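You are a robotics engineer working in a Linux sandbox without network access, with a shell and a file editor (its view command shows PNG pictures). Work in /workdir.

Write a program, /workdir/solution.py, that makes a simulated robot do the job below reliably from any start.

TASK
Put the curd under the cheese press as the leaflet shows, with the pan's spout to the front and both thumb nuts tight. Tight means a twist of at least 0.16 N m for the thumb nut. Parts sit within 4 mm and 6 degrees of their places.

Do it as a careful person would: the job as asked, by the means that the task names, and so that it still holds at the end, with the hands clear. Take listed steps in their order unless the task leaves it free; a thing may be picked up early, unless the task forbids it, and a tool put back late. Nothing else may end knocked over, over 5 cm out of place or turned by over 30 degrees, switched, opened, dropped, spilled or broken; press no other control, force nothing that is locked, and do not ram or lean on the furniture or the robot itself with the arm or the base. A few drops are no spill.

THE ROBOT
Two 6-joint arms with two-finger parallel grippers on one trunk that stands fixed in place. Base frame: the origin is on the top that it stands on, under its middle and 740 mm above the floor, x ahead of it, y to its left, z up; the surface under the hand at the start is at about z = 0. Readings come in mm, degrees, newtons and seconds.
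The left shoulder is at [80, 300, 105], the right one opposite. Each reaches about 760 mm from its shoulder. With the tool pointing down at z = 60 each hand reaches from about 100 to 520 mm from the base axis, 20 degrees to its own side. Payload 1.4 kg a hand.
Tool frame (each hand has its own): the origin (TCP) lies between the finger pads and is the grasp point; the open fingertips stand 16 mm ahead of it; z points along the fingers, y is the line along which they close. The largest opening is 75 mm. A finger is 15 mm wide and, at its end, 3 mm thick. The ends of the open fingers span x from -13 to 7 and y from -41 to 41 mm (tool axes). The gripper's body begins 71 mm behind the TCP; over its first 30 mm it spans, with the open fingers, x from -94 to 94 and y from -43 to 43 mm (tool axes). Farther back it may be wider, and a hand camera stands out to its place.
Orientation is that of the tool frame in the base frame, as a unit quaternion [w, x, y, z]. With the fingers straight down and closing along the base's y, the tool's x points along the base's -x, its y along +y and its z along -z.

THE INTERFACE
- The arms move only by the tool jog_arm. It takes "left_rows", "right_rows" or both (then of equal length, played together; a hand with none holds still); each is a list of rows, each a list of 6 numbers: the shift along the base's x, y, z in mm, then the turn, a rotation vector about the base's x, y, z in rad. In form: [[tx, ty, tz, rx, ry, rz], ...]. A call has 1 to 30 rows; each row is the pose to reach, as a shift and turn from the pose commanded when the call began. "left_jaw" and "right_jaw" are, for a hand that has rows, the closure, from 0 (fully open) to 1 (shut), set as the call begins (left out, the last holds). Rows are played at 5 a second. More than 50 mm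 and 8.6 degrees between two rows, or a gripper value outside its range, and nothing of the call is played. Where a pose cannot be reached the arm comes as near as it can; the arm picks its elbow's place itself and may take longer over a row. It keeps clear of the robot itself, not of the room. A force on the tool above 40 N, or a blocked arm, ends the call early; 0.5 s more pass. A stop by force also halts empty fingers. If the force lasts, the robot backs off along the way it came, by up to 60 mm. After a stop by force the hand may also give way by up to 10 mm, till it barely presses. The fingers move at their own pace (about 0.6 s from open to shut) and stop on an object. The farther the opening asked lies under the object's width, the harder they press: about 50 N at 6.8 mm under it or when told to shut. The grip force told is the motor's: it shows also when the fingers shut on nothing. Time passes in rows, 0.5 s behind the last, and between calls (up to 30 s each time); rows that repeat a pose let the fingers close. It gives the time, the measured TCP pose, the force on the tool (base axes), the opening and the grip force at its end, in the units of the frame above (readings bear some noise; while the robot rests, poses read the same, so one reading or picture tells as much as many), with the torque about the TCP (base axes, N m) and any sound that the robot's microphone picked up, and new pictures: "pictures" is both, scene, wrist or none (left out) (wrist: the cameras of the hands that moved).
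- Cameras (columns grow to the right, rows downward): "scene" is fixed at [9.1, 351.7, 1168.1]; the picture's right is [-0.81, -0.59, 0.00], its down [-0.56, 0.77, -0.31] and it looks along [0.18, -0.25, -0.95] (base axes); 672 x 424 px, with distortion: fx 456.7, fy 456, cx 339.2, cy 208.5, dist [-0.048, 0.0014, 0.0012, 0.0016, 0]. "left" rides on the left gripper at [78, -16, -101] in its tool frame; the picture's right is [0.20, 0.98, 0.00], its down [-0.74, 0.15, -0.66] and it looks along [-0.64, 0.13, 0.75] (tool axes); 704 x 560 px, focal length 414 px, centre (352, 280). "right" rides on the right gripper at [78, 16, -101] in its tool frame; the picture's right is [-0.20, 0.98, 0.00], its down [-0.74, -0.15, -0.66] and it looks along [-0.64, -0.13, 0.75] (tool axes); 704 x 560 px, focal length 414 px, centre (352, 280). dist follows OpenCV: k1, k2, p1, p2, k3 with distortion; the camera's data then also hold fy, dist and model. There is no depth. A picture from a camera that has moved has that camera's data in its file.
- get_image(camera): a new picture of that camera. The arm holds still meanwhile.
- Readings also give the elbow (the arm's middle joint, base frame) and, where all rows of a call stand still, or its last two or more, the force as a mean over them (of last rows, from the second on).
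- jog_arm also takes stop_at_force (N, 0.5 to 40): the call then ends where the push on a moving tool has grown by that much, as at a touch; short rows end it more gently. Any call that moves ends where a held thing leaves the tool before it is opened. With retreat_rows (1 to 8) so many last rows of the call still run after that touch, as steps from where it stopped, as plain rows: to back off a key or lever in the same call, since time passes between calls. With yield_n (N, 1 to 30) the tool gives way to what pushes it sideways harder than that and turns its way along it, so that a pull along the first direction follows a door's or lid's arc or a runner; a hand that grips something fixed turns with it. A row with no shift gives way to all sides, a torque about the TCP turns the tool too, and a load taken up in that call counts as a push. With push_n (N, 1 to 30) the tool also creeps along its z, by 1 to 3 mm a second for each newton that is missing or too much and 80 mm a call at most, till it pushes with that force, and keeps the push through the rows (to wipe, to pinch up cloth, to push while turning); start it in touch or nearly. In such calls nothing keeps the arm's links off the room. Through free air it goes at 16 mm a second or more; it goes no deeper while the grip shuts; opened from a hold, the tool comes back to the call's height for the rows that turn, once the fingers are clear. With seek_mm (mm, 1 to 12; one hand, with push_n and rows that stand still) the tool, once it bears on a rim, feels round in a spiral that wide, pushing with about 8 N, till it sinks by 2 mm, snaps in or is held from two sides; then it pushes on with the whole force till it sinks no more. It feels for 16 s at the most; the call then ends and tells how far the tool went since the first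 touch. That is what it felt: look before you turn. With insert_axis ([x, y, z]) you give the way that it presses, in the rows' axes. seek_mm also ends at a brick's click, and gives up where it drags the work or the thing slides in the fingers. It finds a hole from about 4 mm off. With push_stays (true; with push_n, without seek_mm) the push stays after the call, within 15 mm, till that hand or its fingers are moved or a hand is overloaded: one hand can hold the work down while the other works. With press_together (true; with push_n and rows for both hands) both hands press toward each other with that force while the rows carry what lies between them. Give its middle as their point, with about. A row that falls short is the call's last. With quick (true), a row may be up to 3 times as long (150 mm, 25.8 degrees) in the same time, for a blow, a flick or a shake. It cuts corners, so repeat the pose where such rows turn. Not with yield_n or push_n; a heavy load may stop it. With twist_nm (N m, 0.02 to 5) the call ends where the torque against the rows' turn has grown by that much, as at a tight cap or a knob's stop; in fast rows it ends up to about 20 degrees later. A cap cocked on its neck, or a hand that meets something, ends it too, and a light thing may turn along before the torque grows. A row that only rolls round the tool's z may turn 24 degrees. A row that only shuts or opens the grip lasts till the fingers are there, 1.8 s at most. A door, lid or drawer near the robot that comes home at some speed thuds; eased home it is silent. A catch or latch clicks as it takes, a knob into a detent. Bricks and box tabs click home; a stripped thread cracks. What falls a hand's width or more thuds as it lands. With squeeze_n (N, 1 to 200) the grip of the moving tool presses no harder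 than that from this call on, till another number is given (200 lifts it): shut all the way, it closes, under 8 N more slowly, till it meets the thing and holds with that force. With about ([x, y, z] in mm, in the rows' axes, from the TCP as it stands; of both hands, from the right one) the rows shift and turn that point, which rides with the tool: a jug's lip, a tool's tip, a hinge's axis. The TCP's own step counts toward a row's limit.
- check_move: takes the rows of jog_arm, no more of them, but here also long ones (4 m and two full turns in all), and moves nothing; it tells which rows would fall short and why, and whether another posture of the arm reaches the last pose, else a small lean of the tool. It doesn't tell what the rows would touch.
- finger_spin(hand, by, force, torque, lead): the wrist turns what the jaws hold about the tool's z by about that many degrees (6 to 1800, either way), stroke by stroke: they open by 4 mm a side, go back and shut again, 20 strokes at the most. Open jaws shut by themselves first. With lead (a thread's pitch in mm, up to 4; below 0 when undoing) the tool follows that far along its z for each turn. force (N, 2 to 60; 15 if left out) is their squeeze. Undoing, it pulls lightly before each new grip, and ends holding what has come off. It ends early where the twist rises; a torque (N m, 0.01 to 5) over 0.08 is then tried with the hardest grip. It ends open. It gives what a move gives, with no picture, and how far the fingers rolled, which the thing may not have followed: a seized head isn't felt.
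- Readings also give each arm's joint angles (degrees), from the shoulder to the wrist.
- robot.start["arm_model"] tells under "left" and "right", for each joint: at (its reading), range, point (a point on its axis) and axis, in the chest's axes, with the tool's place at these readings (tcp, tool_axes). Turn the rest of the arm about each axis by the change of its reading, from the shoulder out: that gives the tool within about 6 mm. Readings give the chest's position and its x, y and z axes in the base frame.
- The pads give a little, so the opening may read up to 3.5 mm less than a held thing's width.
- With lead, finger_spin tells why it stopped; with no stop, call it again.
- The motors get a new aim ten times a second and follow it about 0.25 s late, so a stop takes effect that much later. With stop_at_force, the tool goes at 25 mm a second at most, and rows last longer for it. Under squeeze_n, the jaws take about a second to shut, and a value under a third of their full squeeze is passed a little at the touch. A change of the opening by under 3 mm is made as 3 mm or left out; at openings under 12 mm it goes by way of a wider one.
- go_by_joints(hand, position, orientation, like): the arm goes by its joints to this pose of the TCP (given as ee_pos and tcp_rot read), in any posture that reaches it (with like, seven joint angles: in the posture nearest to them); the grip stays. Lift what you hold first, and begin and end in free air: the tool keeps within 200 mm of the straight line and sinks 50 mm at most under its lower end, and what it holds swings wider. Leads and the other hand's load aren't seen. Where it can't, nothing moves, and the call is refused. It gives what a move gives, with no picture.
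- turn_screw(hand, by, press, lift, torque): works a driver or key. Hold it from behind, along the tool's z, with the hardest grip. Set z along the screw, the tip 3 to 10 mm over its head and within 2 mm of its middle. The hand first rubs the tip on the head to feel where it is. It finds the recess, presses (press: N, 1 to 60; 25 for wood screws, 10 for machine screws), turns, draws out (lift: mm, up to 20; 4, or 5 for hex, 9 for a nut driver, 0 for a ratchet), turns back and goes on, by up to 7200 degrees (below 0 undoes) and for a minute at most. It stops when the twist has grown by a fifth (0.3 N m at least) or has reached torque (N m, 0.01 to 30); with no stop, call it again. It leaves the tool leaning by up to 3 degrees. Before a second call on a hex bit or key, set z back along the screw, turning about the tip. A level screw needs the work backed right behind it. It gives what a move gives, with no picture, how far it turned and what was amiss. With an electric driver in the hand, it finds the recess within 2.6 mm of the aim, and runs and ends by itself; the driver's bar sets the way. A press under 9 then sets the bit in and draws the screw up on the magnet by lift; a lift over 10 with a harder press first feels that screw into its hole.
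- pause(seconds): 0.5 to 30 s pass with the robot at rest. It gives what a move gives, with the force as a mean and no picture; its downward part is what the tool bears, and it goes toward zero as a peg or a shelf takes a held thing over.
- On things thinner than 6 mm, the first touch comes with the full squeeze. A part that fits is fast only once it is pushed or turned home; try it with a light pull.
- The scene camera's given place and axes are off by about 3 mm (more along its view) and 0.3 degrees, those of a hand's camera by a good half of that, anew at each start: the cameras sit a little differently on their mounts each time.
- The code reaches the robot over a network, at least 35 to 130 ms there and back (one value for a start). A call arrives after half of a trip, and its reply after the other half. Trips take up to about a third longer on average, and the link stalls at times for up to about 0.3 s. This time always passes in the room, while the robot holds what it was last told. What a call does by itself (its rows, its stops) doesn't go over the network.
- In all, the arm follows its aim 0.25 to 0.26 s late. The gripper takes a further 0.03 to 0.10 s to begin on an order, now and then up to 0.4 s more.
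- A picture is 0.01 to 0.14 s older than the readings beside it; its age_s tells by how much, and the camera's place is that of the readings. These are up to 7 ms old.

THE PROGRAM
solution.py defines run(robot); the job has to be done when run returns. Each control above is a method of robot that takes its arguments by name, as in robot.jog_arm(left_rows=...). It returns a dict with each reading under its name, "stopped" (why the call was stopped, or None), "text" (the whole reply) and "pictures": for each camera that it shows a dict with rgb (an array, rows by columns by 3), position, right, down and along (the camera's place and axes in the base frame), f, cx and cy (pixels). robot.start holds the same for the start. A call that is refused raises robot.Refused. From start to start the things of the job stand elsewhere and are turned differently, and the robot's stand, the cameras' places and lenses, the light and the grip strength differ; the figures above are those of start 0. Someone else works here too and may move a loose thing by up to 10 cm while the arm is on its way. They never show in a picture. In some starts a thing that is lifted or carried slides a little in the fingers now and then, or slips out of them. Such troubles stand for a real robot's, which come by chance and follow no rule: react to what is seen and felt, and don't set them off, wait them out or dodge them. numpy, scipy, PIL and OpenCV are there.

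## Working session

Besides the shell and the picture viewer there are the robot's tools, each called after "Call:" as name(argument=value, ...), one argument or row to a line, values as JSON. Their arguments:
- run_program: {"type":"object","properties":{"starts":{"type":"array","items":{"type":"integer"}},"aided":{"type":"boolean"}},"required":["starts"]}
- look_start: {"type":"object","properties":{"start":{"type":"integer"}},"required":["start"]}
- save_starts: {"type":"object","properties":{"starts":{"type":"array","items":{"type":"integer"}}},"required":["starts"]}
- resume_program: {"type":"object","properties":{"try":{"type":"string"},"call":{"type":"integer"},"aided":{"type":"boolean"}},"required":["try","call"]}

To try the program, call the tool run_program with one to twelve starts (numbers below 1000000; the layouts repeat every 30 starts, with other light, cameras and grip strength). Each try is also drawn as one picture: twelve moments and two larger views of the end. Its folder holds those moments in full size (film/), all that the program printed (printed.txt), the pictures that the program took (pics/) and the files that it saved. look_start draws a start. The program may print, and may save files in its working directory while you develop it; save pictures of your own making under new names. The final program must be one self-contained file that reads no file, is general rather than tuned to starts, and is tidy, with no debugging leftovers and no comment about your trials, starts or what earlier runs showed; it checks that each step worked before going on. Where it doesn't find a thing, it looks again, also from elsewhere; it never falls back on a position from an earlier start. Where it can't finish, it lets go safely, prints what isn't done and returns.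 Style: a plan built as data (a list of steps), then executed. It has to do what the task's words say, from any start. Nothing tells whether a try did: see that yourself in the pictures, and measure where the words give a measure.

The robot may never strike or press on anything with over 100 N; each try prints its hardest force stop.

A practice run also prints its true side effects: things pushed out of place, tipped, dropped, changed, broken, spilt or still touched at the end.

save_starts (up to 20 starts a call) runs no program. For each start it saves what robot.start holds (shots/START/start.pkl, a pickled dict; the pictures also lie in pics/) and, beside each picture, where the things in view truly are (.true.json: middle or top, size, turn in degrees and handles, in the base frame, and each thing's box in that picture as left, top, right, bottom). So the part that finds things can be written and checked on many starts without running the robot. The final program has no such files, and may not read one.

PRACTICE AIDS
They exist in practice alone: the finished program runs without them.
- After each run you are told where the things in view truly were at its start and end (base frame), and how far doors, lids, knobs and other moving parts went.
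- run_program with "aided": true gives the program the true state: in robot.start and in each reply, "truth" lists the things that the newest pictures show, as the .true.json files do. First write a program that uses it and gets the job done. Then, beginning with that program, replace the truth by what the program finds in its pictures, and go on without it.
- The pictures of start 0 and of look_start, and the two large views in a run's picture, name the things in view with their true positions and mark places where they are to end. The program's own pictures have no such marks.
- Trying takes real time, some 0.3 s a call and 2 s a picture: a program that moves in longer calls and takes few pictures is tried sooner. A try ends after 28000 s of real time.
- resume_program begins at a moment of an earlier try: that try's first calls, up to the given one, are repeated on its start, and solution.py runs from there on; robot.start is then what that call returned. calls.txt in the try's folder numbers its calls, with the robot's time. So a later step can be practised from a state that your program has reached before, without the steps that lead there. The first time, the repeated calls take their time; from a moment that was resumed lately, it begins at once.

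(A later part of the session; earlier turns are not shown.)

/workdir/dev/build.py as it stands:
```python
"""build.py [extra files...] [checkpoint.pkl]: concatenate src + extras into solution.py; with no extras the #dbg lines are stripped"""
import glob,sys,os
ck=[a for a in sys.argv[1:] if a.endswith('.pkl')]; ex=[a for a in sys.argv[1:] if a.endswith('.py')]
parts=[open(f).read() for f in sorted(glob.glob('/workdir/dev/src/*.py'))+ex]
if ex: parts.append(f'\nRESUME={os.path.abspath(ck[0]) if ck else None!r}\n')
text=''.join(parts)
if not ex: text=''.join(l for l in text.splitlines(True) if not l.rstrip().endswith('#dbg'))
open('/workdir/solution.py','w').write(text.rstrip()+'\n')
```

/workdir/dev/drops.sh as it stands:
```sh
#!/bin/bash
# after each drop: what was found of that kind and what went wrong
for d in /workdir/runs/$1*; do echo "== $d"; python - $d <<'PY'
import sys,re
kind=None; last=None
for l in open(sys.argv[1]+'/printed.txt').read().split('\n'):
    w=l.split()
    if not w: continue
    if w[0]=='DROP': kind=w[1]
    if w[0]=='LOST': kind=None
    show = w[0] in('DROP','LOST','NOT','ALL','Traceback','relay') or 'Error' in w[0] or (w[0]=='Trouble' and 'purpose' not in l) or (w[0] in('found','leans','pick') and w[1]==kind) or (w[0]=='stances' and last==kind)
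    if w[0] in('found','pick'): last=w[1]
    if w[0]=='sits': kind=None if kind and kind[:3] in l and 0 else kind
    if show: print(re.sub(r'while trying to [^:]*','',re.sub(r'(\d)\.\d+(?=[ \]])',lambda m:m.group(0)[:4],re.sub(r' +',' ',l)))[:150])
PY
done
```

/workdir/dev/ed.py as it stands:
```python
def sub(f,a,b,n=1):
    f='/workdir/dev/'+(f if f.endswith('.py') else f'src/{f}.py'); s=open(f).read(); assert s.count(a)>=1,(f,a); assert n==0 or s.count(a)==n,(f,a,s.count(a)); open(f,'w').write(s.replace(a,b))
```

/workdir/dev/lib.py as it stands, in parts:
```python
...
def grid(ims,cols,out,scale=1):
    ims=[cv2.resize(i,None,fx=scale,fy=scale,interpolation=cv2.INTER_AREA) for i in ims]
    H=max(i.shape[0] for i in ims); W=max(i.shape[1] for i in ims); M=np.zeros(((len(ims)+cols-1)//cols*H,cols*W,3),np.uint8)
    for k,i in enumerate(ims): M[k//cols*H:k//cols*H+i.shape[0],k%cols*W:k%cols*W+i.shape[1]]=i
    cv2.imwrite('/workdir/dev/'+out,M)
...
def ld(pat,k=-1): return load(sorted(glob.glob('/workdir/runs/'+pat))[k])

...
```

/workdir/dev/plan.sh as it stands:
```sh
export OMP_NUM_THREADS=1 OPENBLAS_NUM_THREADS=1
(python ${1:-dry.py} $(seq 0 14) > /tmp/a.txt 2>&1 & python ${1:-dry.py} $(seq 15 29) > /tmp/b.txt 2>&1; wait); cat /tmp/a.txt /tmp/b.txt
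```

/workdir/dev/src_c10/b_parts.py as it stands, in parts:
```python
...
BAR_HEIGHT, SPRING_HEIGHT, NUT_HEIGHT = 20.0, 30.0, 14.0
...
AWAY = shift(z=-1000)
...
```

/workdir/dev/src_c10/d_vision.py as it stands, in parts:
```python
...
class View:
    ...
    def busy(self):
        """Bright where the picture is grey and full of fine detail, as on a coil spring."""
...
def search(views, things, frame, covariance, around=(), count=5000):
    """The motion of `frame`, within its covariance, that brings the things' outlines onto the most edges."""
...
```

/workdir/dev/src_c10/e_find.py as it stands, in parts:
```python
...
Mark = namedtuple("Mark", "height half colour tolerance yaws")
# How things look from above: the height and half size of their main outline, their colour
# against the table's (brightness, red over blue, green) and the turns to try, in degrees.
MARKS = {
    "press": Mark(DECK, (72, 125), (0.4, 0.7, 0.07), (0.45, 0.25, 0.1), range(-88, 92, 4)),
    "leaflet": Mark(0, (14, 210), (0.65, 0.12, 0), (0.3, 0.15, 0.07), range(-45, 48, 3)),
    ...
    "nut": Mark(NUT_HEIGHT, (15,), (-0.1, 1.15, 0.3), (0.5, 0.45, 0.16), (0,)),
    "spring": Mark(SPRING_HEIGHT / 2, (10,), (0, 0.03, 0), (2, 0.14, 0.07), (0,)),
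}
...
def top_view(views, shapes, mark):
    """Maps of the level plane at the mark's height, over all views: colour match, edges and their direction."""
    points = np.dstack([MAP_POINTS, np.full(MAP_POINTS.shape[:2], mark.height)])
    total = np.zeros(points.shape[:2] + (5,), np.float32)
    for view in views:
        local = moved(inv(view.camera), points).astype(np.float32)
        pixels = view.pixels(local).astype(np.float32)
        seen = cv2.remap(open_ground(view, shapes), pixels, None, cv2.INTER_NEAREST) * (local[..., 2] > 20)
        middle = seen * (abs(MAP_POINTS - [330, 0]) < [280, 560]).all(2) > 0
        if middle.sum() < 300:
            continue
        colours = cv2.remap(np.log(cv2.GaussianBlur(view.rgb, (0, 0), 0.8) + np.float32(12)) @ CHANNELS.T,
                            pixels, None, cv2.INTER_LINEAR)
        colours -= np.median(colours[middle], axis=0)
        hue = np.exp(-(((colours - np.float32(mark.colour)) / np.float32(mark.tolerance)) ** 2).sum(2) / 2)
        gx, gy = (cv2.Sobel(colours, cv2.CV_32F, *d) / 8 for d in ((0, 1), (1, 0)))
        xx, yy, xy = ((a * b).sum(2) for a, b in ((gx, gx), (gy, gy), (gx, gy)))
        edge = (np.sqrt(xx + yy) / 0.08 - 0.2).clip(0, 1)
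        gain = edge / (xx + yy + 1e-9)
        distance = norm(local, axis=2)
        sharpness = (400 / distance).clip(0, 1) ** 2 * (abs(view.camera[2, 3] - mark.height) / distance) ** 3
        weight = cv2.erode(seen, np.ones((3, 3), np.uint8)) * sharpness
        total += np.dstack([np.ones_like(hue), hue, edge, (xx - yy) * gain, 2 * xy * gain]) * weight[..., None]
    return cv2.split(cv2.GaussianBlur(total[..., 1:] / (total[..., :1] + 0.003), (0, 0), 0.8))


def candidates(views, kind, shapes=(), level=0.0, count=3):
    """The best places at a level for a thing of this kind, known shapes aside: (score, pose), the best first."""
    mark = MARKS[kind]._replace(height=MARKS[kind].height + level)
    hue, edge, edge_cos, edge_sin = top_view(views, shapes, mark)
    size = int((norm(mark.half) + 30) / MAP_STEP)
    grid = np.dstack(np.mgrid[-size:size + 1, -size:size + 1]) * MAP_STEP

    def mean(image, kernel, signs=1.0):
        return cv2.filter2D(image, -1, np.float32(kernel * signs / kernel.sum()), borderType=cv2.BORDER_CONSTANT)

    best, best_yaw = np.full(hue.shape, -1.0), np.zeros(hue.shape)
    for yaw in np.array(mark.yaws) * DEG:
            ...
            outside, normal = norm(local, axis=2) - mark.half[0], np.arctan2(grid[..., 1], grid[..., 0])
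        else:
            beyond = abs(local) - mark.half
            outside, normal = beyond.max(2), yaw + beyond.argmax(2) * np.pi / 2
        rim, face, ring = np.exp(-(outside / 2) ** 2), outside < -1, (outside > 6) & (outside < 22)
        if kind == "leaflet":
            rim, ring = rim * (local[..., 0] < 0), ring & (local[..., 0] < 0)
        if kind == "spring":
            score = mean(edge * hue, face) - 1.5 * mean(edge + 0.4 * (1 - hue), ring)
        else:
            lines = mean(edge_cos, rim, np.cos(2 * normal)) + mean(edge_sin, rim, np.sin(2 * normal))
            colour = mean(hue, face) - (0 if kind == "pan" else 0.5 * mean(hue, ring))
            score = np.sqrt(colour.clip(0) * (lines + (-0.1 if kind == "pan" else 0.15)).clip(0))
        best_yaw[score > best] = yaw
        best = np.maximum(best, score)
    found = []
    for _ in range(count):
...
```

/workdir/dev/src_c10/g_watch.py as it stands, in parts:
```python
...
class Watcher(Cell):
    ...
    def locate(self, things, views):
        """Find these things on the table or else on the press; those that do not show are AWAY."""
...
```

```bash
cd /workdir/dev; cat > e7.py <<'EOF'
from ed import sub
sub('e_find','''# against the table's (brightness, red over blue, green) and the turns to try, in degrees.
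''','''# against the table's (brightness, red over blue, green) and the turns to try, in degrees.
# A spring is told by its fine detail instead of a colour.
''')
sub('e_find','Mark(SPRING_HEIGHT / 2, (10,), (0, 0.03, 0), (2, 0.14, 0.07), (0,))','Mark(SPRING_HEIGHT / 2, (10,), None, None, (0,))')
sub('e_find','''        hue = np.exp(-(((colours - np.float32(mark.colour)) / np.float32(mark.tolerance)) ** 2).sum(2) / 2)
''','''        if mark.colour:
            hue = np.exp(-(((colours - np.float32(mark.colour)) / np.float32(mark.tolerance)) ** 2).sum(2) / 2)
        else:
            hue = cv2.remap(2 * view.busy[..., 0] / view.level, pixels, None, cv2.INTER_LINEAR)
''')
sub('e_find','np.dstack([np.ones_like(hue), hue, edge, (xx - yy) * gain, 2 * xy * gain])','np.dstack([np.ones_like(hue), hue, (xx - yy) * gain, 2 * xy * gain])')
sub('e_find','points.shape[:2] + (5,)','points.shape[:2] + (4,)')
sub('e_find','over all views: colour match, edges and their direction."""','over all views: colour match and edge direction."""')
sub('e_find','hue, edge, edge_cos, edge_sin = top_view','hue, edge_cos, edge_sin = top_view')
sub('e_find','score = mean(edge * hue, face) - 1.5 * mean(edge + 0.4 * (1 - hue), ring)','score = 0.7 * (mean(hue, face) - mean(hue, ring))')
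sub('e_find','''        edge = (np.sqrt(xx + yy) / 0.08 - 0.2).clip(0, 1)
        gain = edge / (xx + yy + 1e-9)
''','''        gain = (np.sqrt(xx + yy) / 0.08 - 0.2).clip(0, 1) / (xx + yy + 1e-9)
''')
EOF
PYTHONPATH=. python e7.py; cat > t88.py <<'EOF'
from lib import *
for f in ['042_start66/sweep0587*','042_start64/sweep0648*','042_start64/sweep0086*','042_start65/sweep0090*']:
    w,V=ld(f); w.robot=None
    print(f); t0=time.time(); w.locate([t for t in w.things if t.pose is AWAY],V); print(time.time()-t0)
EOF
python t88.py | cut -c1-130; cat dry.py
```

```text
042_start66/sweep0587*
   found nut 0 0.87 0.91 [136.16 232.99  -0.3    0.  ]
   found nut 0 0.85 0.87 [289.62 382.4   -0.28   0.  ]
      stances 0.87 [0.87 0.56 0.47 0.45 0.44 0.43] [289.62 382.42  -0.38   0.  ] 0
   found spring 0 0.1 0.3 [ 381.27 -113.48   -0.05    0.  ]
      stances 0.37 [0.36 0.29 0.24 0.24 0.19 0.19] [ 381.25 -113.34   -0.12    0.  ] 0
   found spring 0 0.05 0.0 [  99.96 -425.97   -0.     -0.  ]
   found spring 0 0.04 0.04 [311.93 380.81  -0.    -0.  ]
   found spring 22.0 0.5 0.92 [ 360.56 -122.05   21.92    0.  ]
13.980855464935303
042_start64/sweep0648*
   found nut 0 0.91 1.0 [132.4  488.05  -0.03   0.  ]
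   found nut 0 0.9 0.92 [257.63 503.3   -0.12   0.  ]
   found spring 0 0.52 0.39 [353.27 141.59  -0.02  -0.  ]
      stances 0.41 [0.73 0.69 0.63 0.56 0.55 0.51] [372.54 138.85   8.05   2.93] 90
   leans spring 0.76 [373.04 138.69   8.1    2.92] 90
5.99622368812561
042_start64/sweep0086*
   found mould 0 0.78 0.71 [ 217.61 -181.71    0.52    0.  ]
      stances 0.7 [0.7  0.28 0.28 0.28 0.27 0.27] [ 217.56 -181.44    0.72   -0.  ] 0
      stances 0.7 [0.75 0.75 0.74 0.73 0.72 0.71] [ 217.3 -181.     1.     0. ] 0
   found bar 0 0.83 0.62 [454.72 349.37   0.83   0.05]
      stances 0.64 [0.65 0.39] [454.32 349.23   1.79   0.05] 0
      stances 0.64 [0.66 0.65 0.64 0.64 0.63 0.62] [456.5  350.72  -6.58   0.06] 1
   found follower 0 0.88 0.56 [ 502.59 -309.55    0.09   -0.  ]
      stances 0.55 [0.56 0.3  0.3  0.29 0.29 0.29] [ 502.53 -309.51    0.19   -0.  ] 0
      stances 0.55 [0.54 0.53 0.53 0.53 0.52 0.51] [ 501.32 -309.41    2.48    0.  ] 7
   found pan 0 0.53 0.46 [393.92  80.72   0.7    0.8 ]
      stances 0.49 [0.47 0.45 0.35 0.28] [394.76  79.76   0.85   0.84] 0
      stances 0.49 [0.79 0.79 0.79 0.79 0.78 0.78] [389.83  80.69  16.15   0.77] 16
   leans pan 0.77 [389.89  80.79  15.63   0.77] 16
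   found nut 0 0.92 1.0 [132.26 487.69  -0.03   0.  ]
   found nut 0 0.89 0.82 [257.54 502.58  -0.13   0.  ]
      stances 0.81 [0.86 0.63 0.52 0.5  0.5  0.48] [257.65 502.55  -0.34   0.  ] 0
   found spring 0 0.53 0.86 [392.43 -88.38   0.01   0.  ]
      stances 0.86 [0.86 0.5  0.47 0.45 0.43 0.42] [392.58 -88.36  -0.     0.  ] 0
   found spring 0 0.23 0.0 [ -6. 386.   0.   0.]
      stances 0.0 [0. 0. 0. 0. 0. 0.] [ -3.38 387.09   0.     0.  ] 0
   found spring 0 0.07 0.37 [325.73 184.28  -0.    -0.  ]
   found spring 0 0.05 0.02 [327.22   0.45  -0.     0.  ]
   found spring 22.0 0.23 0.0 [ -6. 382.  22.   0.]
      stances 0.0 [0. 0. 0. 0. 0. 0.] [ -3.38 383.09  22.     0.  ] 0
      stances 0.0 [0. 0. 0. 0. 0. 0.] [ -3.38 383.09  26.     0.  ] 0
   found spring 22.0 0.12 0.1 [312.38 134.37  22.    -0.  ]
      stances 0.09 [0.14 0.13 0.12 0.07 0.06 0.04] [331.37 120.9   30.03   2.52] 90
      stances 0.09 [0.2  0.14 0.14 0.14 0.11 0.1 ] [313.74 116.9   38.22   0.81] 88
   found spring 22.0 0.1 0.34 [322.51 189.15  22.     0.  ]
      stances 0.35 [0.38 0.2  0.18 0.13 0.1  0.1 ] [323.27 188.19  21.99  -0.  ] 0
      stances 0.35 [0.37 0.2  0.18 0.12 0.11 0.1 ] [323.45 188.49  25.9    0.  ] 2
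67.31997179985046
042_start65/sweep0090*
   found mould 0 0.79 0.91 [ 313.45 -378.58   -0.34    0.  ]
   found bar 0 0.8 0.8 [293.46 375.79  -1.21  -1.29]
      stances 0.81 [0.8  0.34] [293.47 375.81  -1.39  -1.29] 0
      stances 0.81 [0.82 0.82 0.82 0.82 0.82 0.82] [293.57 375.58  -2.35  -1.29] 1
   found follower 0 0.91 0.83 [ 457.33 -354.47    0.42    0.  ]
      stances 0.82 [0.83 0.3  0.3  0.28 0.28 0.27] [ 457.26 -354.47    0.58   -0.  ] 0
      stances 0.82 [0.83 0.83 0.83 0.83 0.83 0.82] [ 457.4  -354.52    0.92   -0.  ] 1
   found pan 0 0.31 0.08 [237.74 567.74  -0.03   1.57]
      stances 0.08 [0.08 0.08 0.08 0.08] [237.88 567.7   -0.02   1.58] 0
      stances 0.08 [0.14 0.12 0.11 0.11 0.08 0.08] [244.74 559.17  23.08  -0.03] 20
   found pan 0 0.28 0.09 [559.13 210.43   0.02   1.58]
      stances 0.09 [0.08 0.08 0.07 0.02] [557.27 210.39   0.04  -1.56] 0
      stances 0.09 [0.09 0.09 0.08 0.08 0.08 0.08] [552.43 210.42   4.63   1.58] 9
   found pan 0 0.22 0.07 [ 531.14 -328.18   -0.01   -1.55]
      stances 0.09 [0.08 0.07 0.06 0.06] [ 520.04 -325.53   -0.34   -1.64] 0
      stances 0.09 [0.1  0.1  0.1  0.1  0.1  0.09] [ 526.6  -315.21   16.6     0.17] 12
   found nut 0 0.91 0.84 [326.82 236.12  -0.38   0.  ]
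      stances 0.85 [0.83 0.51 0.5  0.5  0.48 0.47] [326.89 236.14  -0.78   0.  ] 0
   found nut 0 0.88 0.76 [382.7  250.16  -0.33   0.  ]
      stances 0.78 [0.79 0.51 0.49 0.48 0.46 0.44] [382.84 250.09  -0.75   0.  ] 0
   found spring 0 0.59 0.96 [ 202.09 -371.61   -0.02   -0.  ]
   found spring 0 0.49 0.94 [ 258.3  -268.95    0.01   -0.  ]
   found pan 22.0 0.37 0.35 [389.46 -96.66  21.94   1.41]
      stances 0.35 [0.42 0.35 0.32 0.31] [384.68 -95.69  22.79  -1.64] 0
      stances 0.35 [0.83 0.81 0.81 0.81 0.81 0.78] [379.74 -95.25  21.17  -1.64] 20
   leans pan 0.8 [379.39 -95.11  21.42  -1.64] 20
97.69397711753845
import lib; from lib import *
from t37 import P
lib.debug=lambda *a:None; lib.checkpoint=lambda *a:None; lib.tell=lambda *a:None; lib.print=lambda *a,**k:None
class Dry(Builder):
    def play(s,arm,poses,jaw=None,**o):
        arm.aim=arm.reading=poses[-1]; q=arm.solve(poses[-1])
        if arm.load:
            q=q-(arm.solve(arm.command(q))-q)
        arm.q=q
        if jaw is not None: arm.opening=jaw or (s.c.grip.width if s.c and norm((arm.tool-s.c.part.world)[:3,3])<110 else 0); arm.spread_to=jaw or arm.spread_to
    def confirm(s,*a): pass
    def look(s,*a): pass
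    def measure(s,*a): return 1.0
    def hand_doubt(s,*a): return 0
    def measure_hold(s,arm): return True
    def approach(s,c):
        s.c=c; s.out.append('%s %s %5.2f %2d'%(c.part.kind[:3],c.arm.hand[0],c.ease,round(np.arccos(-c.grasp[2,2])/DEG*np.sign(-c.grasp[2,0])))); return Builder.approach(s,c)
    def set_down(s,*a): s.out[-1]+=' RELAY'; Builder.set_down(s,*a)
    def watch(s,*a):
        e=Builder.watch(s,*a)
        if len(e)<2: s.out[-1]+=' ALONE'
        return e
    def enter(s,eyes,mouth): s.glide(eyes[0],mouth@inv(eyes[0].load.pose))
    def sink(s,arm,seat): s.glide(arm,seat@inv(arm.load.pose))
    def start_thread(s,eyes,mouth): s.enter(eyes,mouth)
    def sits(s,eyes,part,place,expected,doubt=None): part.pose=s.seat_of(place); part.place=place; return True
    def inspect(s,*a): return False
    def rescan(s,*a): pass
def world(s):
    f=Fake([(0,0,pickle.load(open(f'/workdir/shots/{s}/start.pkl','rb')))]); f.check_move=lambda **k:{'text':'every row is in reach'}; w=Dry(f); w.c=None; w.out=[]
    for a in w.arms: a.q=REST; a.opening=0; a.aim=a.reading=a.chain(REST)[4]
    w.press=Thing('press',P[s]); w.things=[w.press]+truth(s); return w
def dry(w,steps):
    for step in steps:
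        p=step.arguments[0]
        if not [t for t in w.things if t.kind==p.kind and not t.place]: continue
        try: w.mount(p)
        except Trouble as t:
            w.out.append('!! '+str(t))
            for a in w.arms:
                if a.load: a.drop()
                a.q=REST; a.way_out=None; a.aim=a.reading=a.chain(REST)[4]
            t=[t for t in w.things if t.kind==p.kind and not t.place]
            if t and not any(x.place==p for x in w.things): t[0].pose=w.seat_of(p); t[0].place=p
if __name__=='__main__':
    for s in map(int,sys.argv[1:]):
        w=world(s); t0=time.time(); dry(w,PLAN[1:9])
        keep=[x for x in w.out if 'RELAY' in x or 'ALONE' in x or '!!' in x or float(x.split()[2])<0.25]
        print(s,keep,round(time.time()-t0),flush=True)
```

```bash
cd /workdir/dev; cat > t89.py <<'EOF'
import glob,re,collections,numpy as np
D=collections.defaultdict(list)
for d in sorted(glob.glob('/workdir/runs/03*')+glob.glob('/workdir/runs/04[12]*')):
    kind=None; n=0
    for l in open(d+'/printed.txt'):
        w=l.split()
        if not w: continue
        if w[0]=='pick': kind=w[1]; n=0
        if w[0]=='look': D[kind,'look%d'%min(n,2)].append((float(w[1]),d[-11:])); n+=1
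        if w[0]=='hold': D[kind,'hold'].append((max(map(float,re.findall(r'[\d.]+',l.split(']')[0]))),d[-11:]))
        if w[0] in('sits','align'):
            m=re.search(r"'%s': ([\d.]+)"%kind[:3],l) if kind else None
            if m: D[kind,w[0]].append((float(m.group(1)),d[-11:]))
for k in sorted(D):
    v=sorted(D[k]); print(k,len(v),'med',v[len(v)//2][0],' '.join('%.2f@%s'%(a,b.replace('_start','/')[-6:]) for a,b in v[:7]))
EOF
python t89.py
```

```text
Traceback (most recent call last):
  File "/workdir/dev/t89.py", line 5, in <module>
    for l in open(d+'/printed.txt'):
             ~~~~^^^^^^^^^^^^^^^^^^
FileNotFoundError: [Errno 2] No such file or directory: '/workdir/runs/039_start13/printed.txt'
```

```bash
cd /workdir/dev; timeout 570 bash plan.sh
```

```text
0 [] 15
1 ['spr r  0.57  0 RELAY'] 15
2 [] 16
3 [] 13
4 [] 14
5 ['bar l  0.66  0 RELAY'] 15
6 ['bar l  0.18 30', 'nut l  0.53 -10 RELAY'] 15
7 [] 19
8 [] 13
9 [] 11
10 ['bar r  0.20 35', 'spr r  0.36 -20 RELAY'] 17
11 ['nut l  0.59  0 RELAY'] 18
12 ['spr r  0.78  0 RELAY'] 17
13 ['spr r  0.29 -20 RELAY'] 18
14 [] 16
15 ['bar r  0.53 20 RELAY'] 15
16 [] 17
17 [] 16
18 [] 11
19 [] 14
20 [] 14
21 [] 15
22 [] 15
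23 [] 19
24 ['spr r  1.00 10 RELAY'] 16
25 [] 16
26 [] 14
27 [] 12
28 [] 16
29 [] 16
```

```bash
cd /workdir/dev; sed -i "s/^    kind=None; n=0$/    kind=None; n=0\n    if not glob.glob(d+'\/printed.txt'): continue/" t89.py; python t89.py
```

```text
('bar', 'align') 47 med 0.95 0.85@042/64 0.85@042/64 0.91@033/45 0.91@035/43 0.91@035/43 0.91@036/43 0.92@033/43
('bar', 'hold') 68 med 1.05 0.94@042/66 0.97@042/66 0.98@033/45 1.00@042/66 1.01@033/43 1.01@033/43 1.01@035/43
('bar', 'look0') 40 med 1.0 0.40@042/64 0.57@042/64 0.68@042/64 0.98@033/45 0.99@036/49 0.99@036/53 1.00@033/43
('bar', 'look1') 38 med 1.0 0.00@033/50 0.33@036/53 0.77@042/64 0.84@036/54 0.85@033/49 0.87@036/49 0.91@038/57
('bar', 'look2') 35 med 0.95 0.86@035/44 0.87@033/49 0.87@033/50 0.87@042/66 0.87@042/66 0.88@035/43 0.90@038/62
('bar', 'sits') 27 med 0.95 0.83@038/59 0.88@036/54 0.88@036/56 0.88@038/57 0.89@038/58 0.90@033/49 0.90@036/55
('follower', 'align') 44 med 0.82 0.72@033/45 0.72@033/47 0.72@035/40 0.72@036/55 0.73@033/45 0.73@035/40 0.73@036/55
('follower', 'hold') 59 med 0.89 0.81@033/45 0.81@035/40 0.82@036/55 0.83@038/57 0.83@038/57 0.83@038/59 0.84@035/40
('follower', 'look0') 37 med 0.88 0.13@042/63 0.15@042/63 0.18@042/63 0.81@036/53 0.82@038/58 0.83@035/43 0.83@036/55
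('follower', 'look1') 34 med 0.89 0.72@033/43 0.77@035/43 0.79@038/57 0.83@036/43 0.83@036/53 0.84@038/62 0.85@036/55
('follower', 'look2') 34 med 0.8 0.65@038/57 0.70@036/53 0.71@035/40 0.71@035/43 0.72@033/43 0.72@042/64 0.73@036/43
('follower', 'sits') 27 med 0.79 0.73@036/55 0.75@035/43 0.76@036/43 0.76@036/53 0.77@033/45 0.77@033/47 0.77@038/62
('mould', 'align') 54 med 0.87 0.80@033/52 0.80@036/55 0.81@033/52 0.82@036/55 0.82@038/59 0.83@038/59 0.84@033/45
('mould', 'hold') 61 med 0.99 0.86@035/43 0.88@038/61 0.89@035/40 0.90@033/50 0.90@042/66 0.92@033/43 0.93@033/43
('mould', 'look0') 38 med 0.94 0.14@042/65 0.14@042/65 0.16@042/65 0.78@036/43 0.82@033/52 0.85@033/50 0.86@033/43
('mould', 'look1') 35 med 0.91 0.07@033/49 0.81@035/40 0.85@033/50 0.86@036/55 0.86@036/55 0.86@038/59 0.87@033/52
('mould', 'look2') 33 med 0.91 0.76@035/40 0.81@033/43 0.81@033/50 0.81@038/57 0.82@042/66 0.83@036/43 0.83@038/59
('mould', 'sits') 28 med 0.89 0.77@038/59 0.80@036/55 0.81@033/45 0.83@036/53 0.83@042/64 0.84@033/50 0.85@035/40
('nut', 'align') 96 med 0.9 0.73@033/47 0.77@036/53 0.78@036/53 0.78@036/53 0.78@038/59 0.78@038/59 0.78@038/59
('nut', 'hold') 87 med 1.03 0.97@033/50 0.97@038/62 0.99@033/50 0.99@033/51 0.99@035/40 0.99@035/46 1.00@035/40
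('nut', 'look0') 59 med 0.9 0.19@037/54 0.48@035/43 0.49@035/43 0.49@035/43 0.50@035/43 0.50@035/43 0.52@035/43
('nut', 'look1') 50 med 0.91 0.44@036/54 0.46@036/54 0.46@036/54 0.54@036/54 0.70@033/45 0.84@038/62 0.85@035/40
('nut', 'look2') 46 med 0.96 0.90@035/40 0.91@033/50 0.91@036/56 0.92@033/51 0.92@035/46 0.93@033/47 0.93@033/51
('nut', 'sits') 168 med 0.91 0.81@036/43 0.83@036/43 0.83@036/43 0.84@038/57 0.85@035/40 0.85@038/57 0.85@038/62
('pan', 'align') 74 med 0.83 0.67@036/53 0.68@036/53 0.68@036/53 0.74@033/45 0.76@033/45 0.76@033/45 0.76@035/46
('pan', 'hold') 70 med 0.9 0.67@033/45 0.75@033/50 0.75@036/53 0.75@038/62 0.76@042/66 0.77@033/50 0.80@033/45
('pan', 'look0') 40 med 0.88 0.75@035/40 0.77@036/56 0.78@036/56 0.78@042/63 0.78@042/66 0.79@033/47 0.79@036/43
('pan', 'look1') 40 med 0.84 0.04@038/60 0.75@033/50 0.75@042/63 0.76@042/63 0.76@1/1023 0.77@042/65 0.78@033/45
('pan', 'look2') 39 med 0.79 0.64@033/45 0.64@042/65 0.64@042/66 0.66@035/39 0.66@035/40 0.67@033/50 0.67@042/63
('pan', 'sits') 31 med 0.83 0.73@036/53 0.74@033/50 0.77@033/43 0.77@035/40 0.79@035/43 0.79@036/43 0.79@038/59
('spring', 'align') 132 med 0.57 0.15@035/43 0.20@035/43 0.21@035/43 0.23@035/43 0.25@035/43 0.26@035/43 0.26@035/43
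('spring', 'hold') 128 med 0.8 0.32@036/43 0.51@035/43 0.51@042/64 0.52@033/49 0.53@035/39 0.55@035/43 0.56@036/53
('spring', 'look0') 91 med 0.83 0.12@036/49 0.28@033/49 0.32@036/49 0.33@033/49 0.33@033/49 0.34@036/49 0.34@036/49
('spring', 'look1') 69 med 0.85 0.00@035/39 0.00@035/43 0.00@035/46 0.31@033/49 0.35@033/49 0.41@033/49 0.43@038/62
('spring', 'look2') 59 med 0.78 0.40@033/49 0.55@038/57 0.61@035/43 0.62@036/54 0.63@033/43 0.63@035/48 0.65@035/43
('spring', 'sits') 62 med 0.78 0.08@042/66 0.13@042/66 0.16@035/39 0.17@035/39 0.19@042/66 0.20@035/39 0.21@035/39
```

```bash
cd /workdir/runs; ls 042*/ck*dropped*; cd ../dev; python build.py x_log.py x_drop.py $(ls /workdir/runs/042_start63/ck*dropped_step3.pkl | tail -1); tail -3 ../solution.py
```

```text
042_start63/ck0059_dropped_step1.pkl
042_start63/ck0146_dropped_step2.pkl
042_start63/ck0234_dropped_step3.pkl
042_start64/ck0058_dropped_step1.pkl
042_start64/ck0159_dropped_step2.pkl
042_start64/ck0246_dropped_step3.pkl
042_start64/ck0330_dropped_step4.pkl
042_start64/ck0487_dropped_step5.pkl
042_start65/ck0061_dropped_step1.pkl
042_start65/ck0156_dropped_step2.pkl
042_start66/ck0059_dropped_step1.pkl
042_start66/ck0147_dropped_step2.pkl
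042_start66/ck0235_dropped_step3.pkl
042_start66/ck0455_dropped_step5.pkl
ATTEMPTS=4

RESUME='/workdir/runs/042_start63/ck0234_dropped_step3.pkl'
```

Call:
resume_program(
  try="042_start63",
  call=234,
)

```text
start 63: the program ran to its end; ended at 1651 s after 905 calls; force stops 0; side effects: none; picture: runs/043_start63/film.png
truly, at the start (base frame, mm): whey pan middle [253.0, 329.0, 10.0], turned -100.0 degrees; curd mould middle [239.0, -318.0, 41.0], turned -176.0 degrees; wooden follower middle [507.0, -274.0, 32.0], turned -11.0 degrees; cross bar middle [440.0, 175.0, 10.0], turned -69.0 degrees; coil spring middle [401.0, -5.0, 15.0], turned 36.0 degrees; coil spring middle [132.0, -31.0, 15.0], turned -33.0 degrees; thumb nut middle [155.0, 480.0, 7.0], turned 72.0 degrees; leaflet middle [636.0, 117.0, 133.0], turned -82.0 degrees
truly, at the end (base frame, mm): whey pan middle [282.0, 81.0, 32.0], turned -90.0 degrees; curd mould middle [295.0, 82.0, 67.0], turned -21.0 degrees; wooden follower middle [296.0, 81.0, 113.0], turned -80.0 degrees; cross bar middle [295.0, 81.0, 141.0], turned 90.0 degrees; coil spring middle [294.0, 175.0, 166.0], turned -61.0 degrees; coil spring middle [295.0, -14.0, 166.0], turned -24.0 degrees; thumb nut middle [295.0, -15.0, 196.0], turned -127.0 degrees; thumb nut middle [295.0, 175.0, 196.0], turned 169.0 degrees
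```

```bash
cd /workdir/dev; ./drops.sh 043 | grep -v 'stances' | head -50;  python build.py x_log.py x_drop.py /workdir/runs/042_start65/ck0156_dropped_step2.pkl
```

```text
== /workdir/runs/043_start63
 relay -5.0 0.96 [ 231.92 -155.22 0. -0.11]
DROP bar on spring [118.13 -12. 52.94 -0.78] rel [-178.62 -93.16] 416
 found bar 0 0.76 0.88 [125.27 -16.32 -0.08 -0.83]
 relay 0.08 0.27 [ 235.1 -189.07 0. 1.41]
 pick bar right 0.27 tilt 20 [ -0. -39.42 20.4 ] [125.3 -16.41 0.09 -0.83] 0
 relay 0.1 0.31 [ 203.61 -189.25 0. 1.2 ]
 pick bar left 0.34 tilt 20 [-0. 21.42 20.4 ] [124.38 -17.5 0.03 -0.83] 0
 pick bar right 0.31 tilt 30 [-0. 23. 19.66] [ 204.46 -188.64 0. 1.2 ] 0
DROP spring on press [228.67 29.13 71.73 -1.57] rel [-68.19 -51.73] 547
 found spring 0 0.58 0.34 [164.45 33.25 0.02 -0. ]
 leans spring 0.92 [177.54 27.27 7.97 2.71] 90
 found spring 0 0.55 0.94 [139.18 -49.95 -0. -0. ]
 pick spring left 0.79 tilt 30 [-1.29 4.83 25.66] [139.18 -49.95 -0. -0. ] 0
 pick spring left 0.27 tilt 60 [-8.66 0. 25. ] [177.54 27.27 7.97 2.71] 90
DROP nut on press [235.68 47.01 121.85 -0.78] rel [-61.22 -33.84] 688
 found nut 0 0.92 0.98 [157.5 483.1 -0.02 0. ]
 found nut 0 0.72 0.71 [ 5.84 76.84 -0.03 0. ]
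 leans nut 0.82 [ 5.18 77.17 14.31 -1.18] 180
 pick nut left 0.39 tilt 35 [-0. -5.74 18.19] [157.5 483.1 -0.02 0. ] 0
 relay -5.0 0.23 [204.82 303.3 0. -1.11]
 pick nut left 0.23 tilt 135 [ 1.83 6.83 -3.07] [ 5.18 77.17 14.31 -1.18] 180
 relay -5.0 0.35 [262.55 343.27 0. 1.29]
 pick nut left 0.35 tilt 88 [-9.99 0. 9.85] [202.1 310.22 14.87 -1.1 ] 90
 pick nut left 0.23 tilt 25 [-4.23 0. 19.06] [188.53 324.12 -0.7 -1.12] 0
ALL DONE 1651 1139 183
```

Call:
resume_program(
  try="042_start65",
  call=156,
)

```text
start 65: the program ran to its end; ended at 784 s after 182 calls; force stops 0; side effects: none; picture: runs/044_start65/film.png
truly, at the start (base frame, mm): whey pan middle [247.0, 109.0, 10.0], turned 172.0 degrees; curd mould middle [314.0, -378.0, 41.0], turned 115.0 degrees; wooden follower middle [458.0, -354.0, 32.0], turned 98.0 degrees; cross bar middle [291.0, 376.0, 10.0], turned -164.0 degrees; coil spring middle [259.0, -269.0, 15.0], turned 35.0 degrees; coil spring middle [203.0, -372.0, 15.0], turned -9.0 degrees; thumb nut middle [381.0, 250.0, 7.0], turned 111.0 degrees; thumb nut middle [325.0, 237.0, 7.0], turned 73.0 degrees; leaflet middle [538.0, -59.0, 133.0], turned -91.0 degrees
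truly, at the end (base frame, mm): whey pan middle [283.0, -120.0, 32.0], turned -90.0 degrees; curd mould middle [247.0, 54.0, 44.0], turned 171.0 degrees; wooden follower middle [458.0, -354.0, 32.0], turned 98.0 degrees; cross bar middle [291.0, 376.0, 10.0], turned -164.0 degrees; coil spring middle [259.0, -269.0, 15.0], turned 35.0 degrees; coil spring middle [203.0, -372.0, 15.0], turned -9.0 degrees; thumb nut middle [381.0, 250.0, 7.0], turned 111.0 degrees; thumb nut middle [325.0, 237.0, 7.0], turned 73.0 degrees; leaflet middle [542.0, -58.0, 133.0], turned -90.0 degrees
```

```bash
cd /workdir/dev; grep -v -e stances -e '^ *$' /workdir/runs/044_start65/printed.txt | grep -e mould -e Trouble -e relay -e NOT -e STEP| cut -c1-150 | head -30
```

```text
   found mould 0 0.42 0.17 [240.87 116.18   0.28   0.  ]
   leans mould 0.86 [245.62  74.71  44.63   1.74] 90
STEP stand the mould with the curd in the pan 0 410 187 38
   relay -5.0 1.0 [260.73  81.88   0.     1.65]
   pick mould left 1.0 tilt 45 [-27.87 -34.14  80.07] [245.62  74.71  44.63   1.74] 90
Trouble while trying to stand the mould with the curd in the pan: the mould is not where it was.
STEP stand the mould with the curd in the pan 1 511 231 67
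   relay -5.0 1.0 [227.8   90.73   0.    -2.43]
   pick mould left 1.0 tilt 45 [-27.87 -34.14  80.07] [244.8   73.46  41.48   1.74] 90
Trouble while trying to stand the mould with the curd in the pan: the mould is not where it was.
STEP stand the mould with the curd in the pan 2 611 276 99
   relay -5.0 1.0 [248.3   94.28   0.     2.54]
   pick mould left 1.0 tilt 45 [-27.87 -34.14  80.07] [241.17  57.4   42.72   1.61] 90
Trouble while trying to stand the mould with the curd in the pan: the mould is not where it was.
STEP stand the mould with the curd in the pan 3 719 321 128
   relay -5.0 1.0 [188.81  74.07   0.    -1.86]
   pick mould left 1.0 tilt 45 [ 4.43 43.85 80.07] [239.18  40.8   43.03   1.44] 90
Trouble while trying to stand the mould with the curd in the pan: the mould is not where it was.
NOT DONE stand the mould with the curd in the pan
```

View /workdir/runs/044_start65/film.png

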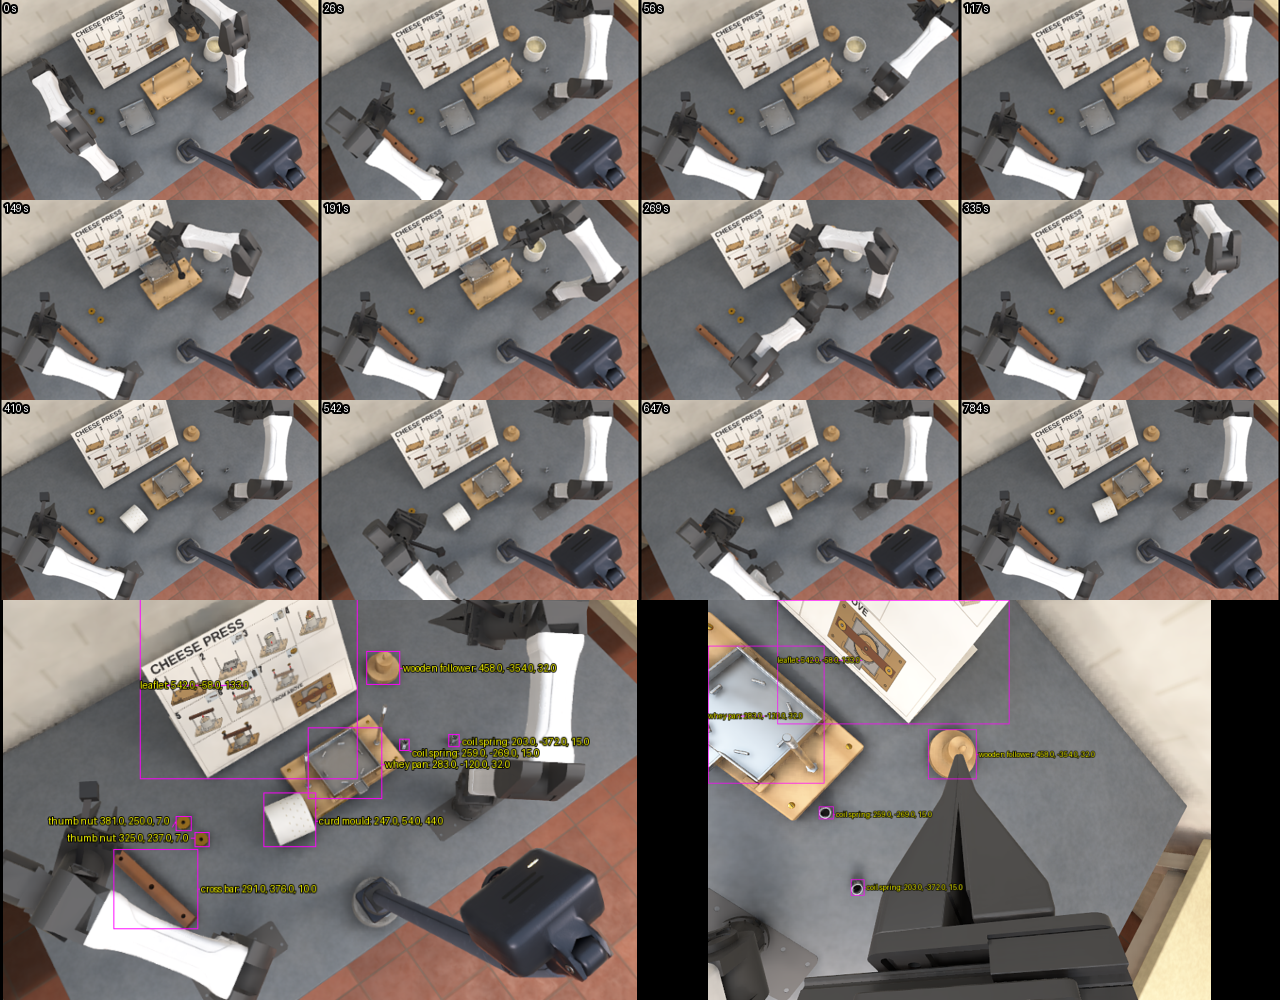

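```bash
cd /workdir/dev; grep -v -e '^ *$' /workdir/runs/044_start65/printed.txt | grep -A6 'pick mould' | cut -c1-150 | head -32; ls /workdir/runs/044_start65/ | grep dbg | head; python - <<'EOF'
from lib import *
fs=sorted(glob.glob('/workdir/runs/044_start65/dbg*'))[:4]
grid([cv2.imread(f) for f in fs],2,'v.png',0.45)
EOF
```

```text
   pick mould left 1.0 tilt 45 [-27.87 -34.14  80.07] [245.62  74.71  44.63   1.74] 90
   look 0.91 [ 2.14  1.23 -1.3   0.08  0.02  0.09]
   look 0.89 [ 1.01 -0.22  0.2  -0.4  -0.27  0.03]
   look 0.43 [-1.97 -1.43 -9.53  0.64  0.07 -0.06]
Trouble while trying to stand the mould with the curd in the pan: the mould is not where it was.
   found bar 0 0.81 0.84 [293.64 375.77  -0.69  -1.29]
      stances 0.84 [0.84 0.23] [293.65 375.78  -0.81  -1.29] 0
--
   pick mould left 1.0 tilt 45 [-27.87 -34.14  80.07] [244.8   73.46  41.48   1.74] 90
   look 0.93 [  0.38   6.67 -14.51   8.08   0.18   0.01]
   look 0.86 [-1.7  -0.45 -0.63 -0.19 -0.18 -0.04]
   look 0.32 [-4.37 -2.11 -7.45  0.38 -0.25 -0.08]
Trouble while trying to stand the mould with the curd in the pan: the mould is not where it was.
   found bar 0 0.81 0.76 [293.82 375.94   0.35  -1.29]
      stances 0.76 [0.76 0.37] [293.8  375.94   0.42  -1.29] 0
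--
   pick mould left 1.0 tilt 45 [-27.87 -34.14  80.07] [241.17  57.4   42.72   1.61] 90
   look 0.89 [  1.35   3.19 -16.41   9.88   0.3    0.03]
   look 0.81 [-1.76 -0.66 -0.01 -0.38 -0.25 -0.03]
   look 0.41 [-3.57 -4.46 -7.63  0.95 -0.22 -0.08]
Trouble while trying to stand the mould with the curd in the pan: the mould is not where it was.
   found bar 0 0.81 0.82 [293.45 375.96  -0.4   -1.29]
      stances 0.83 [0.83 0.3 ] [293.48 375.97  -0.48  -1.29] 0
--
   pick mould left 1.0 tilt 45 [ 4.43 43.85 80.07] [239.18  40.8   43.03   1.44] 90
   look 0.81 [ -0.18   3.27 -15.38   9.82   0.24  -0.02]
   look 0.84 [-0.04  0.13 -0.26  0.12 -0.14  0.  ]
   look 0.47 [-1.18  1.93 -5.58 -0.18 -0.13 -0.02]
Trouble while trying to stand the mould with the curd in the pan: the mould is not where it was.
NOT DONE stand the mould with the curd in the pan
dbg0193confirm.jpg
dbg0196confirm.jpg
dbg0199confirm.jpg
dbg0237confirm.jpg
dbg0240confirm.jpg
dbg0244confirm.jpg
dbg0282confirm.jpg
dbg0285confirm.jpg
dbg0289confirm.jpg
dbg0327confirm.jpg
```

View /workdir/dev/v.png

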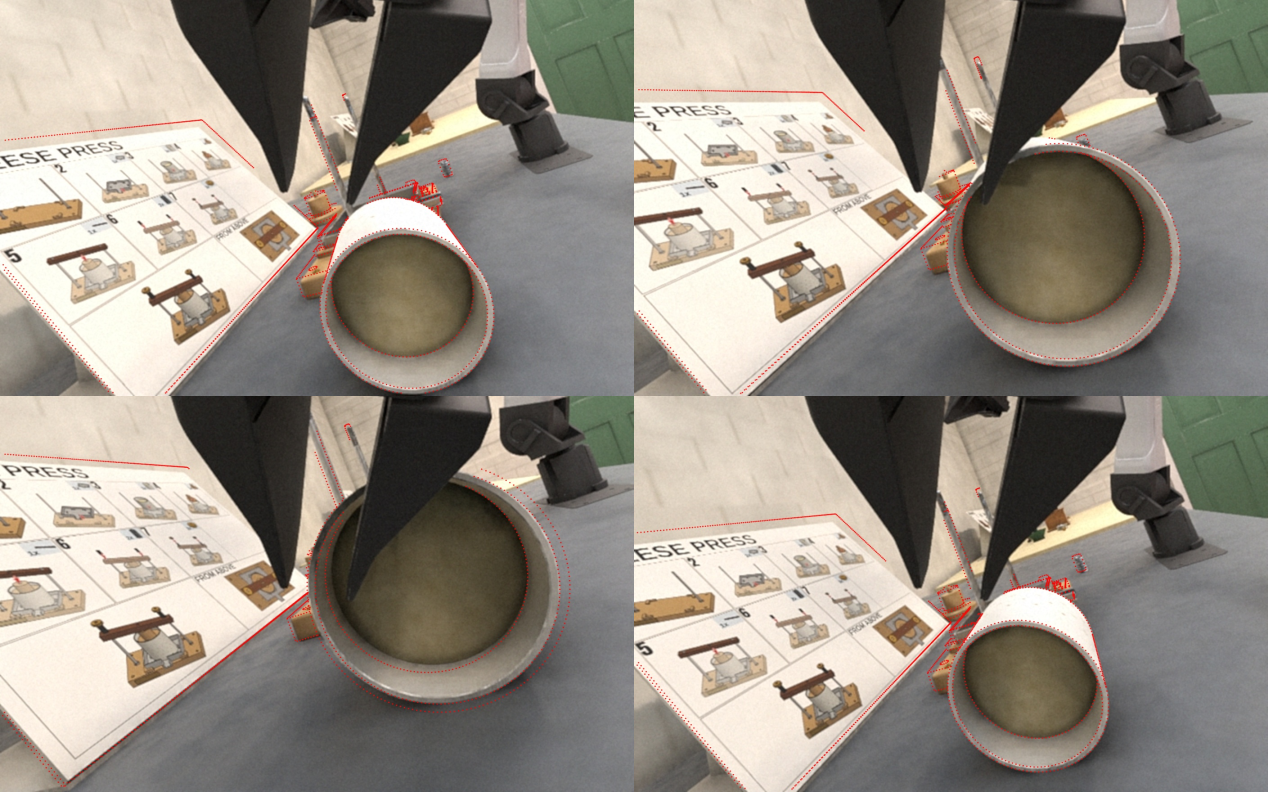

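```bash
cd /workdir/dev; cat t83.py tally.sh; PYTHONPATH=. python -c "
from ed import sub
sub('h_work','MOULD_WALL, (-65, -55, -45, 45, 55, 65))','MOULD_WALL, (-30, -15, 30, 45, 55, 65))')"; ONLY=mould timeout 560 bash plan.sh t83.py > /dev/null; bash tally.sh
```

```text
"""parts put at random places near their own or on the way to the press, in every stance: can they be fetched?"""
from dry import *
CASES=[(1,0),(2,0),(2,90),(3,0),(3,119),(4,0),(4,90),(5,0),(5,90),(7,0),(7,90),(7,180)]
only=os.environ.get('ONLY')
for s in map(int,sys.argv[1:]):
    rng=np.random.default_rng(s); row=[]
    for k,tip in CASES:
        w=world(s); place=PLAN[k].arguments[0]
        for st in PLAN[1:k]:
            p=st.arguments[0]; t=[t for t in w.things if t.kind==p.kind and not t.place]
            if t: t[0].pose=w.seat_of(p); t[0].place=p
        parts=[t for t in w.things if t.kind==place.kind and not t.place]
        if not parts: continue
        part=parts[0]; w.things=[t for t in w.things if t not in parts[1:]]; home=part.pose[:2,3].copy()
        for _ in range(500):
            a=rng.uniform(0,2*np.pi); xy=home+(w.seat_of(place)[:2,3]-home)*rng.uniform(0,.9)*(rng.random()<.7 or tip>0)+rng.uniform(20,90)*np.array([np.cos(a),np.sin(a)])
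            part.pose=upright([*xy,0,rng.uniform(-np.pi,np.pi)])@tipped(part.kind,tip); B=moved(part.pose,part.body)
            if min(t.distance(B).min() for t in w.things if t is not part)>2 and ball_gap(np.c_[B,0*B[:,0]],FIXTURE_BALLS)>0 and B[:,0].min()>60: break
        if only and f'{part.kind}{tip}' not in only.split(','): continue
        gap=w.press.distance(B).min(); t0=time.time(); dry(w,[PLAN[k]])
        bad=[x for x in w.out if '!!' in x]
        print(s,f'{part.kind}{tip}','BAD' if bad else 'ok',xy.round(),round(gap),len(w.out),bad[0][3:40] if bad else '',round(time.time()-t0),flush=True)
cat /tmp/a.txt /tmp/b.txt | awk '$3=="ok"||$3=="BAD"{n[$2]++; if($3=="BAD")b[$2]++} END{for(k in n)printf "%s %d/%d; ", k, b[k], n[k]; print ""}'; grep -h "BAD\|Error" /tmp/a.txt /tmp/b.txt | sort -k2,2 -k1,1n | head -${1:-50}
```

```bash
cd /workdir/dev; ONLY=mould90 timeout 575 bash plan.sh t83.py > /dev/null; bash tally.sh
```

```text
mould90 7/30; 
0 mould90 BAD [ 498. -107.] 62 1 there is no way to grip the mould 34
2 mould90 BAD [ 241. -223.] 29 1 there is no way to grip the mould 37
6 mould90 BAD [ 485. -319.] 91 1 there is no way to grip the mould 31
8 mould90 BAD [ 227. -182.] 32 1 there is no way to grip the mould 30
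26 mould90 BAD [ 403. -200.] 75 1 there is no way to grip the mould 29
27 mould90 BAD [447. -56.] 28 1 there is no way to grip the mould 27
28 mould90 BAD [ 400. -424.] 169 1 there is no way to grip the mould 31
```

```bash
cd /workdir/dev; python build.py x_log.py x_drop.py /workdir/runs/042_start65/ck0156_dropped_step2.pkl
```

```text
(no output)
```

Call:
resume_program(
  try="042_start65",
  call=156,
)

```text
start 65: the program ran to its end; ended at 1819 s after 950 calls; force stops 0; side effects: none; picture: runs/045_start65/film.png
truly, at the start (base frame, mm): whey pan middle [247.0, 109.0, 10.0], turned 172.0 degrees; curd mould middle [314.0, -378.0, 41.0], turned 115.0 degrees; wooden follower middle [458.0, -354.0, 32.0], turned 98.0 degrees; cross bar middle [291.0, 376.0, 10.0], turned -164.0 degrees; coil spring middle [259.0, -269.0, 15.0], turned 35.0 degrees; coil spring middle [203.0, -372.0, 15.0], turned -9.0 degrees; thumb nut middle [381.0, 250.0, 7.0], turned 111.0 degrees; thumb nut middle [325.0, 237.0, 7.0], turned 73.0 degrees; leaflet middle [538.0, -59.0, 133.0], turned -91.0 degrees
truly, at the end (base frame, mm): whey pan middle [281.0, -120.0, 32.0], turned -90.0 degrees; curd mould middle [294.0, -119.0, 67.0], turned 60.0 degrees; wooden follower middle [295.0, -120.0, 113.0], turned 67.0 degrees; cross bar middle [295.0, -119.0, 141.0], turned 90.0 degrees; coil spring middle [295.0, -215.0, 166.0], turned -39.0 degrees; coil spring middle [295.0, -24.0, 166.0], turned -46.0 degrees; thumb nut middle [295.0, -215.0, 196.0], turned 15.0 degrees; thumb nut middle [295.0, -25.0, 196.0], turned -36.0 degrees; leaflet middle [543.0, -58.0, 133.0], turned -90.0 degrees
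```

```bash
cd /workdir/dev; grep -v -e stances -e '^ *$' /workdir/runs/045_start65/printed.txt | grep -e 'pick mould' -e 'leans' -e Trouble -e relay -e NOT -e DROP -e LOST -e ALL| cut -c1-150 | head -40
```

```text
   leans mould 0.88 [245.75  74.55  44.49   1.74] 90
   relay -5.0 1.0 [243.03 113.32   0.     1.85]
   pick mould left 1.0 tilt 45 [-18.09 -40.19  80.07] [245.75  74.55  44.49   1.74] 90
   pick mould left 1.0 tilt 20 [-7.95 42.9  82.4 ] [241.85 113.42   0.     1.85] 0
Trouble while trying to lay the follower on the curd: the follower is not where it was.
DROP follower on spring [ 180.38 -395.55   51.11   -1.83] rel [-113.98 -275.88] 306
Trouble while trying to lay the follower on the curd: dropped on purpose.
   leans follower 0.91 [ 193.58 -381.22   20.81    0.01] 33
   relay -5.0 0.36 [247.52 398.14   0.    -0.53]
DROP bar on nut [329.92 254.72  34.42  -1.83] rel [ 32.82 375.02] 411
Trouble while trying to slide the cross bar down the rods: dropped on purpose.
   leans bar 0.92 [330.76 257.91  12.82   1.36] 12
   leans nut 0.61 [ 351.57 -229.95    7.43    0.  ] 2
   relay -5.0 0.36 [331.36 324.96   0.     2.06]
DROP spring on press [352.29 -80.44 120.8    2.87] rel [56.6  39.95] 522
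Trouble while trying to put the right spring on: dropped on purpose.
   leans spring 0.88 [396.98 -76.66   7.95   1.28] 90
DROP nut on press [362.14 -47.78 108.06   1.04] rel [66.31 72.66] 660
Trouble while trying to start the right thumb nut: dropped on purpose.
   relay -5.0 0.39 [333.59 230.28   0.    -0.28]
   relay -5.0 0.29 [434.11 255.46   0.    -0.65]
   relay -5.0 0.24 [431.09 255.42   0.    -0.5 ]
ALL DONE 1819 1106 269
```

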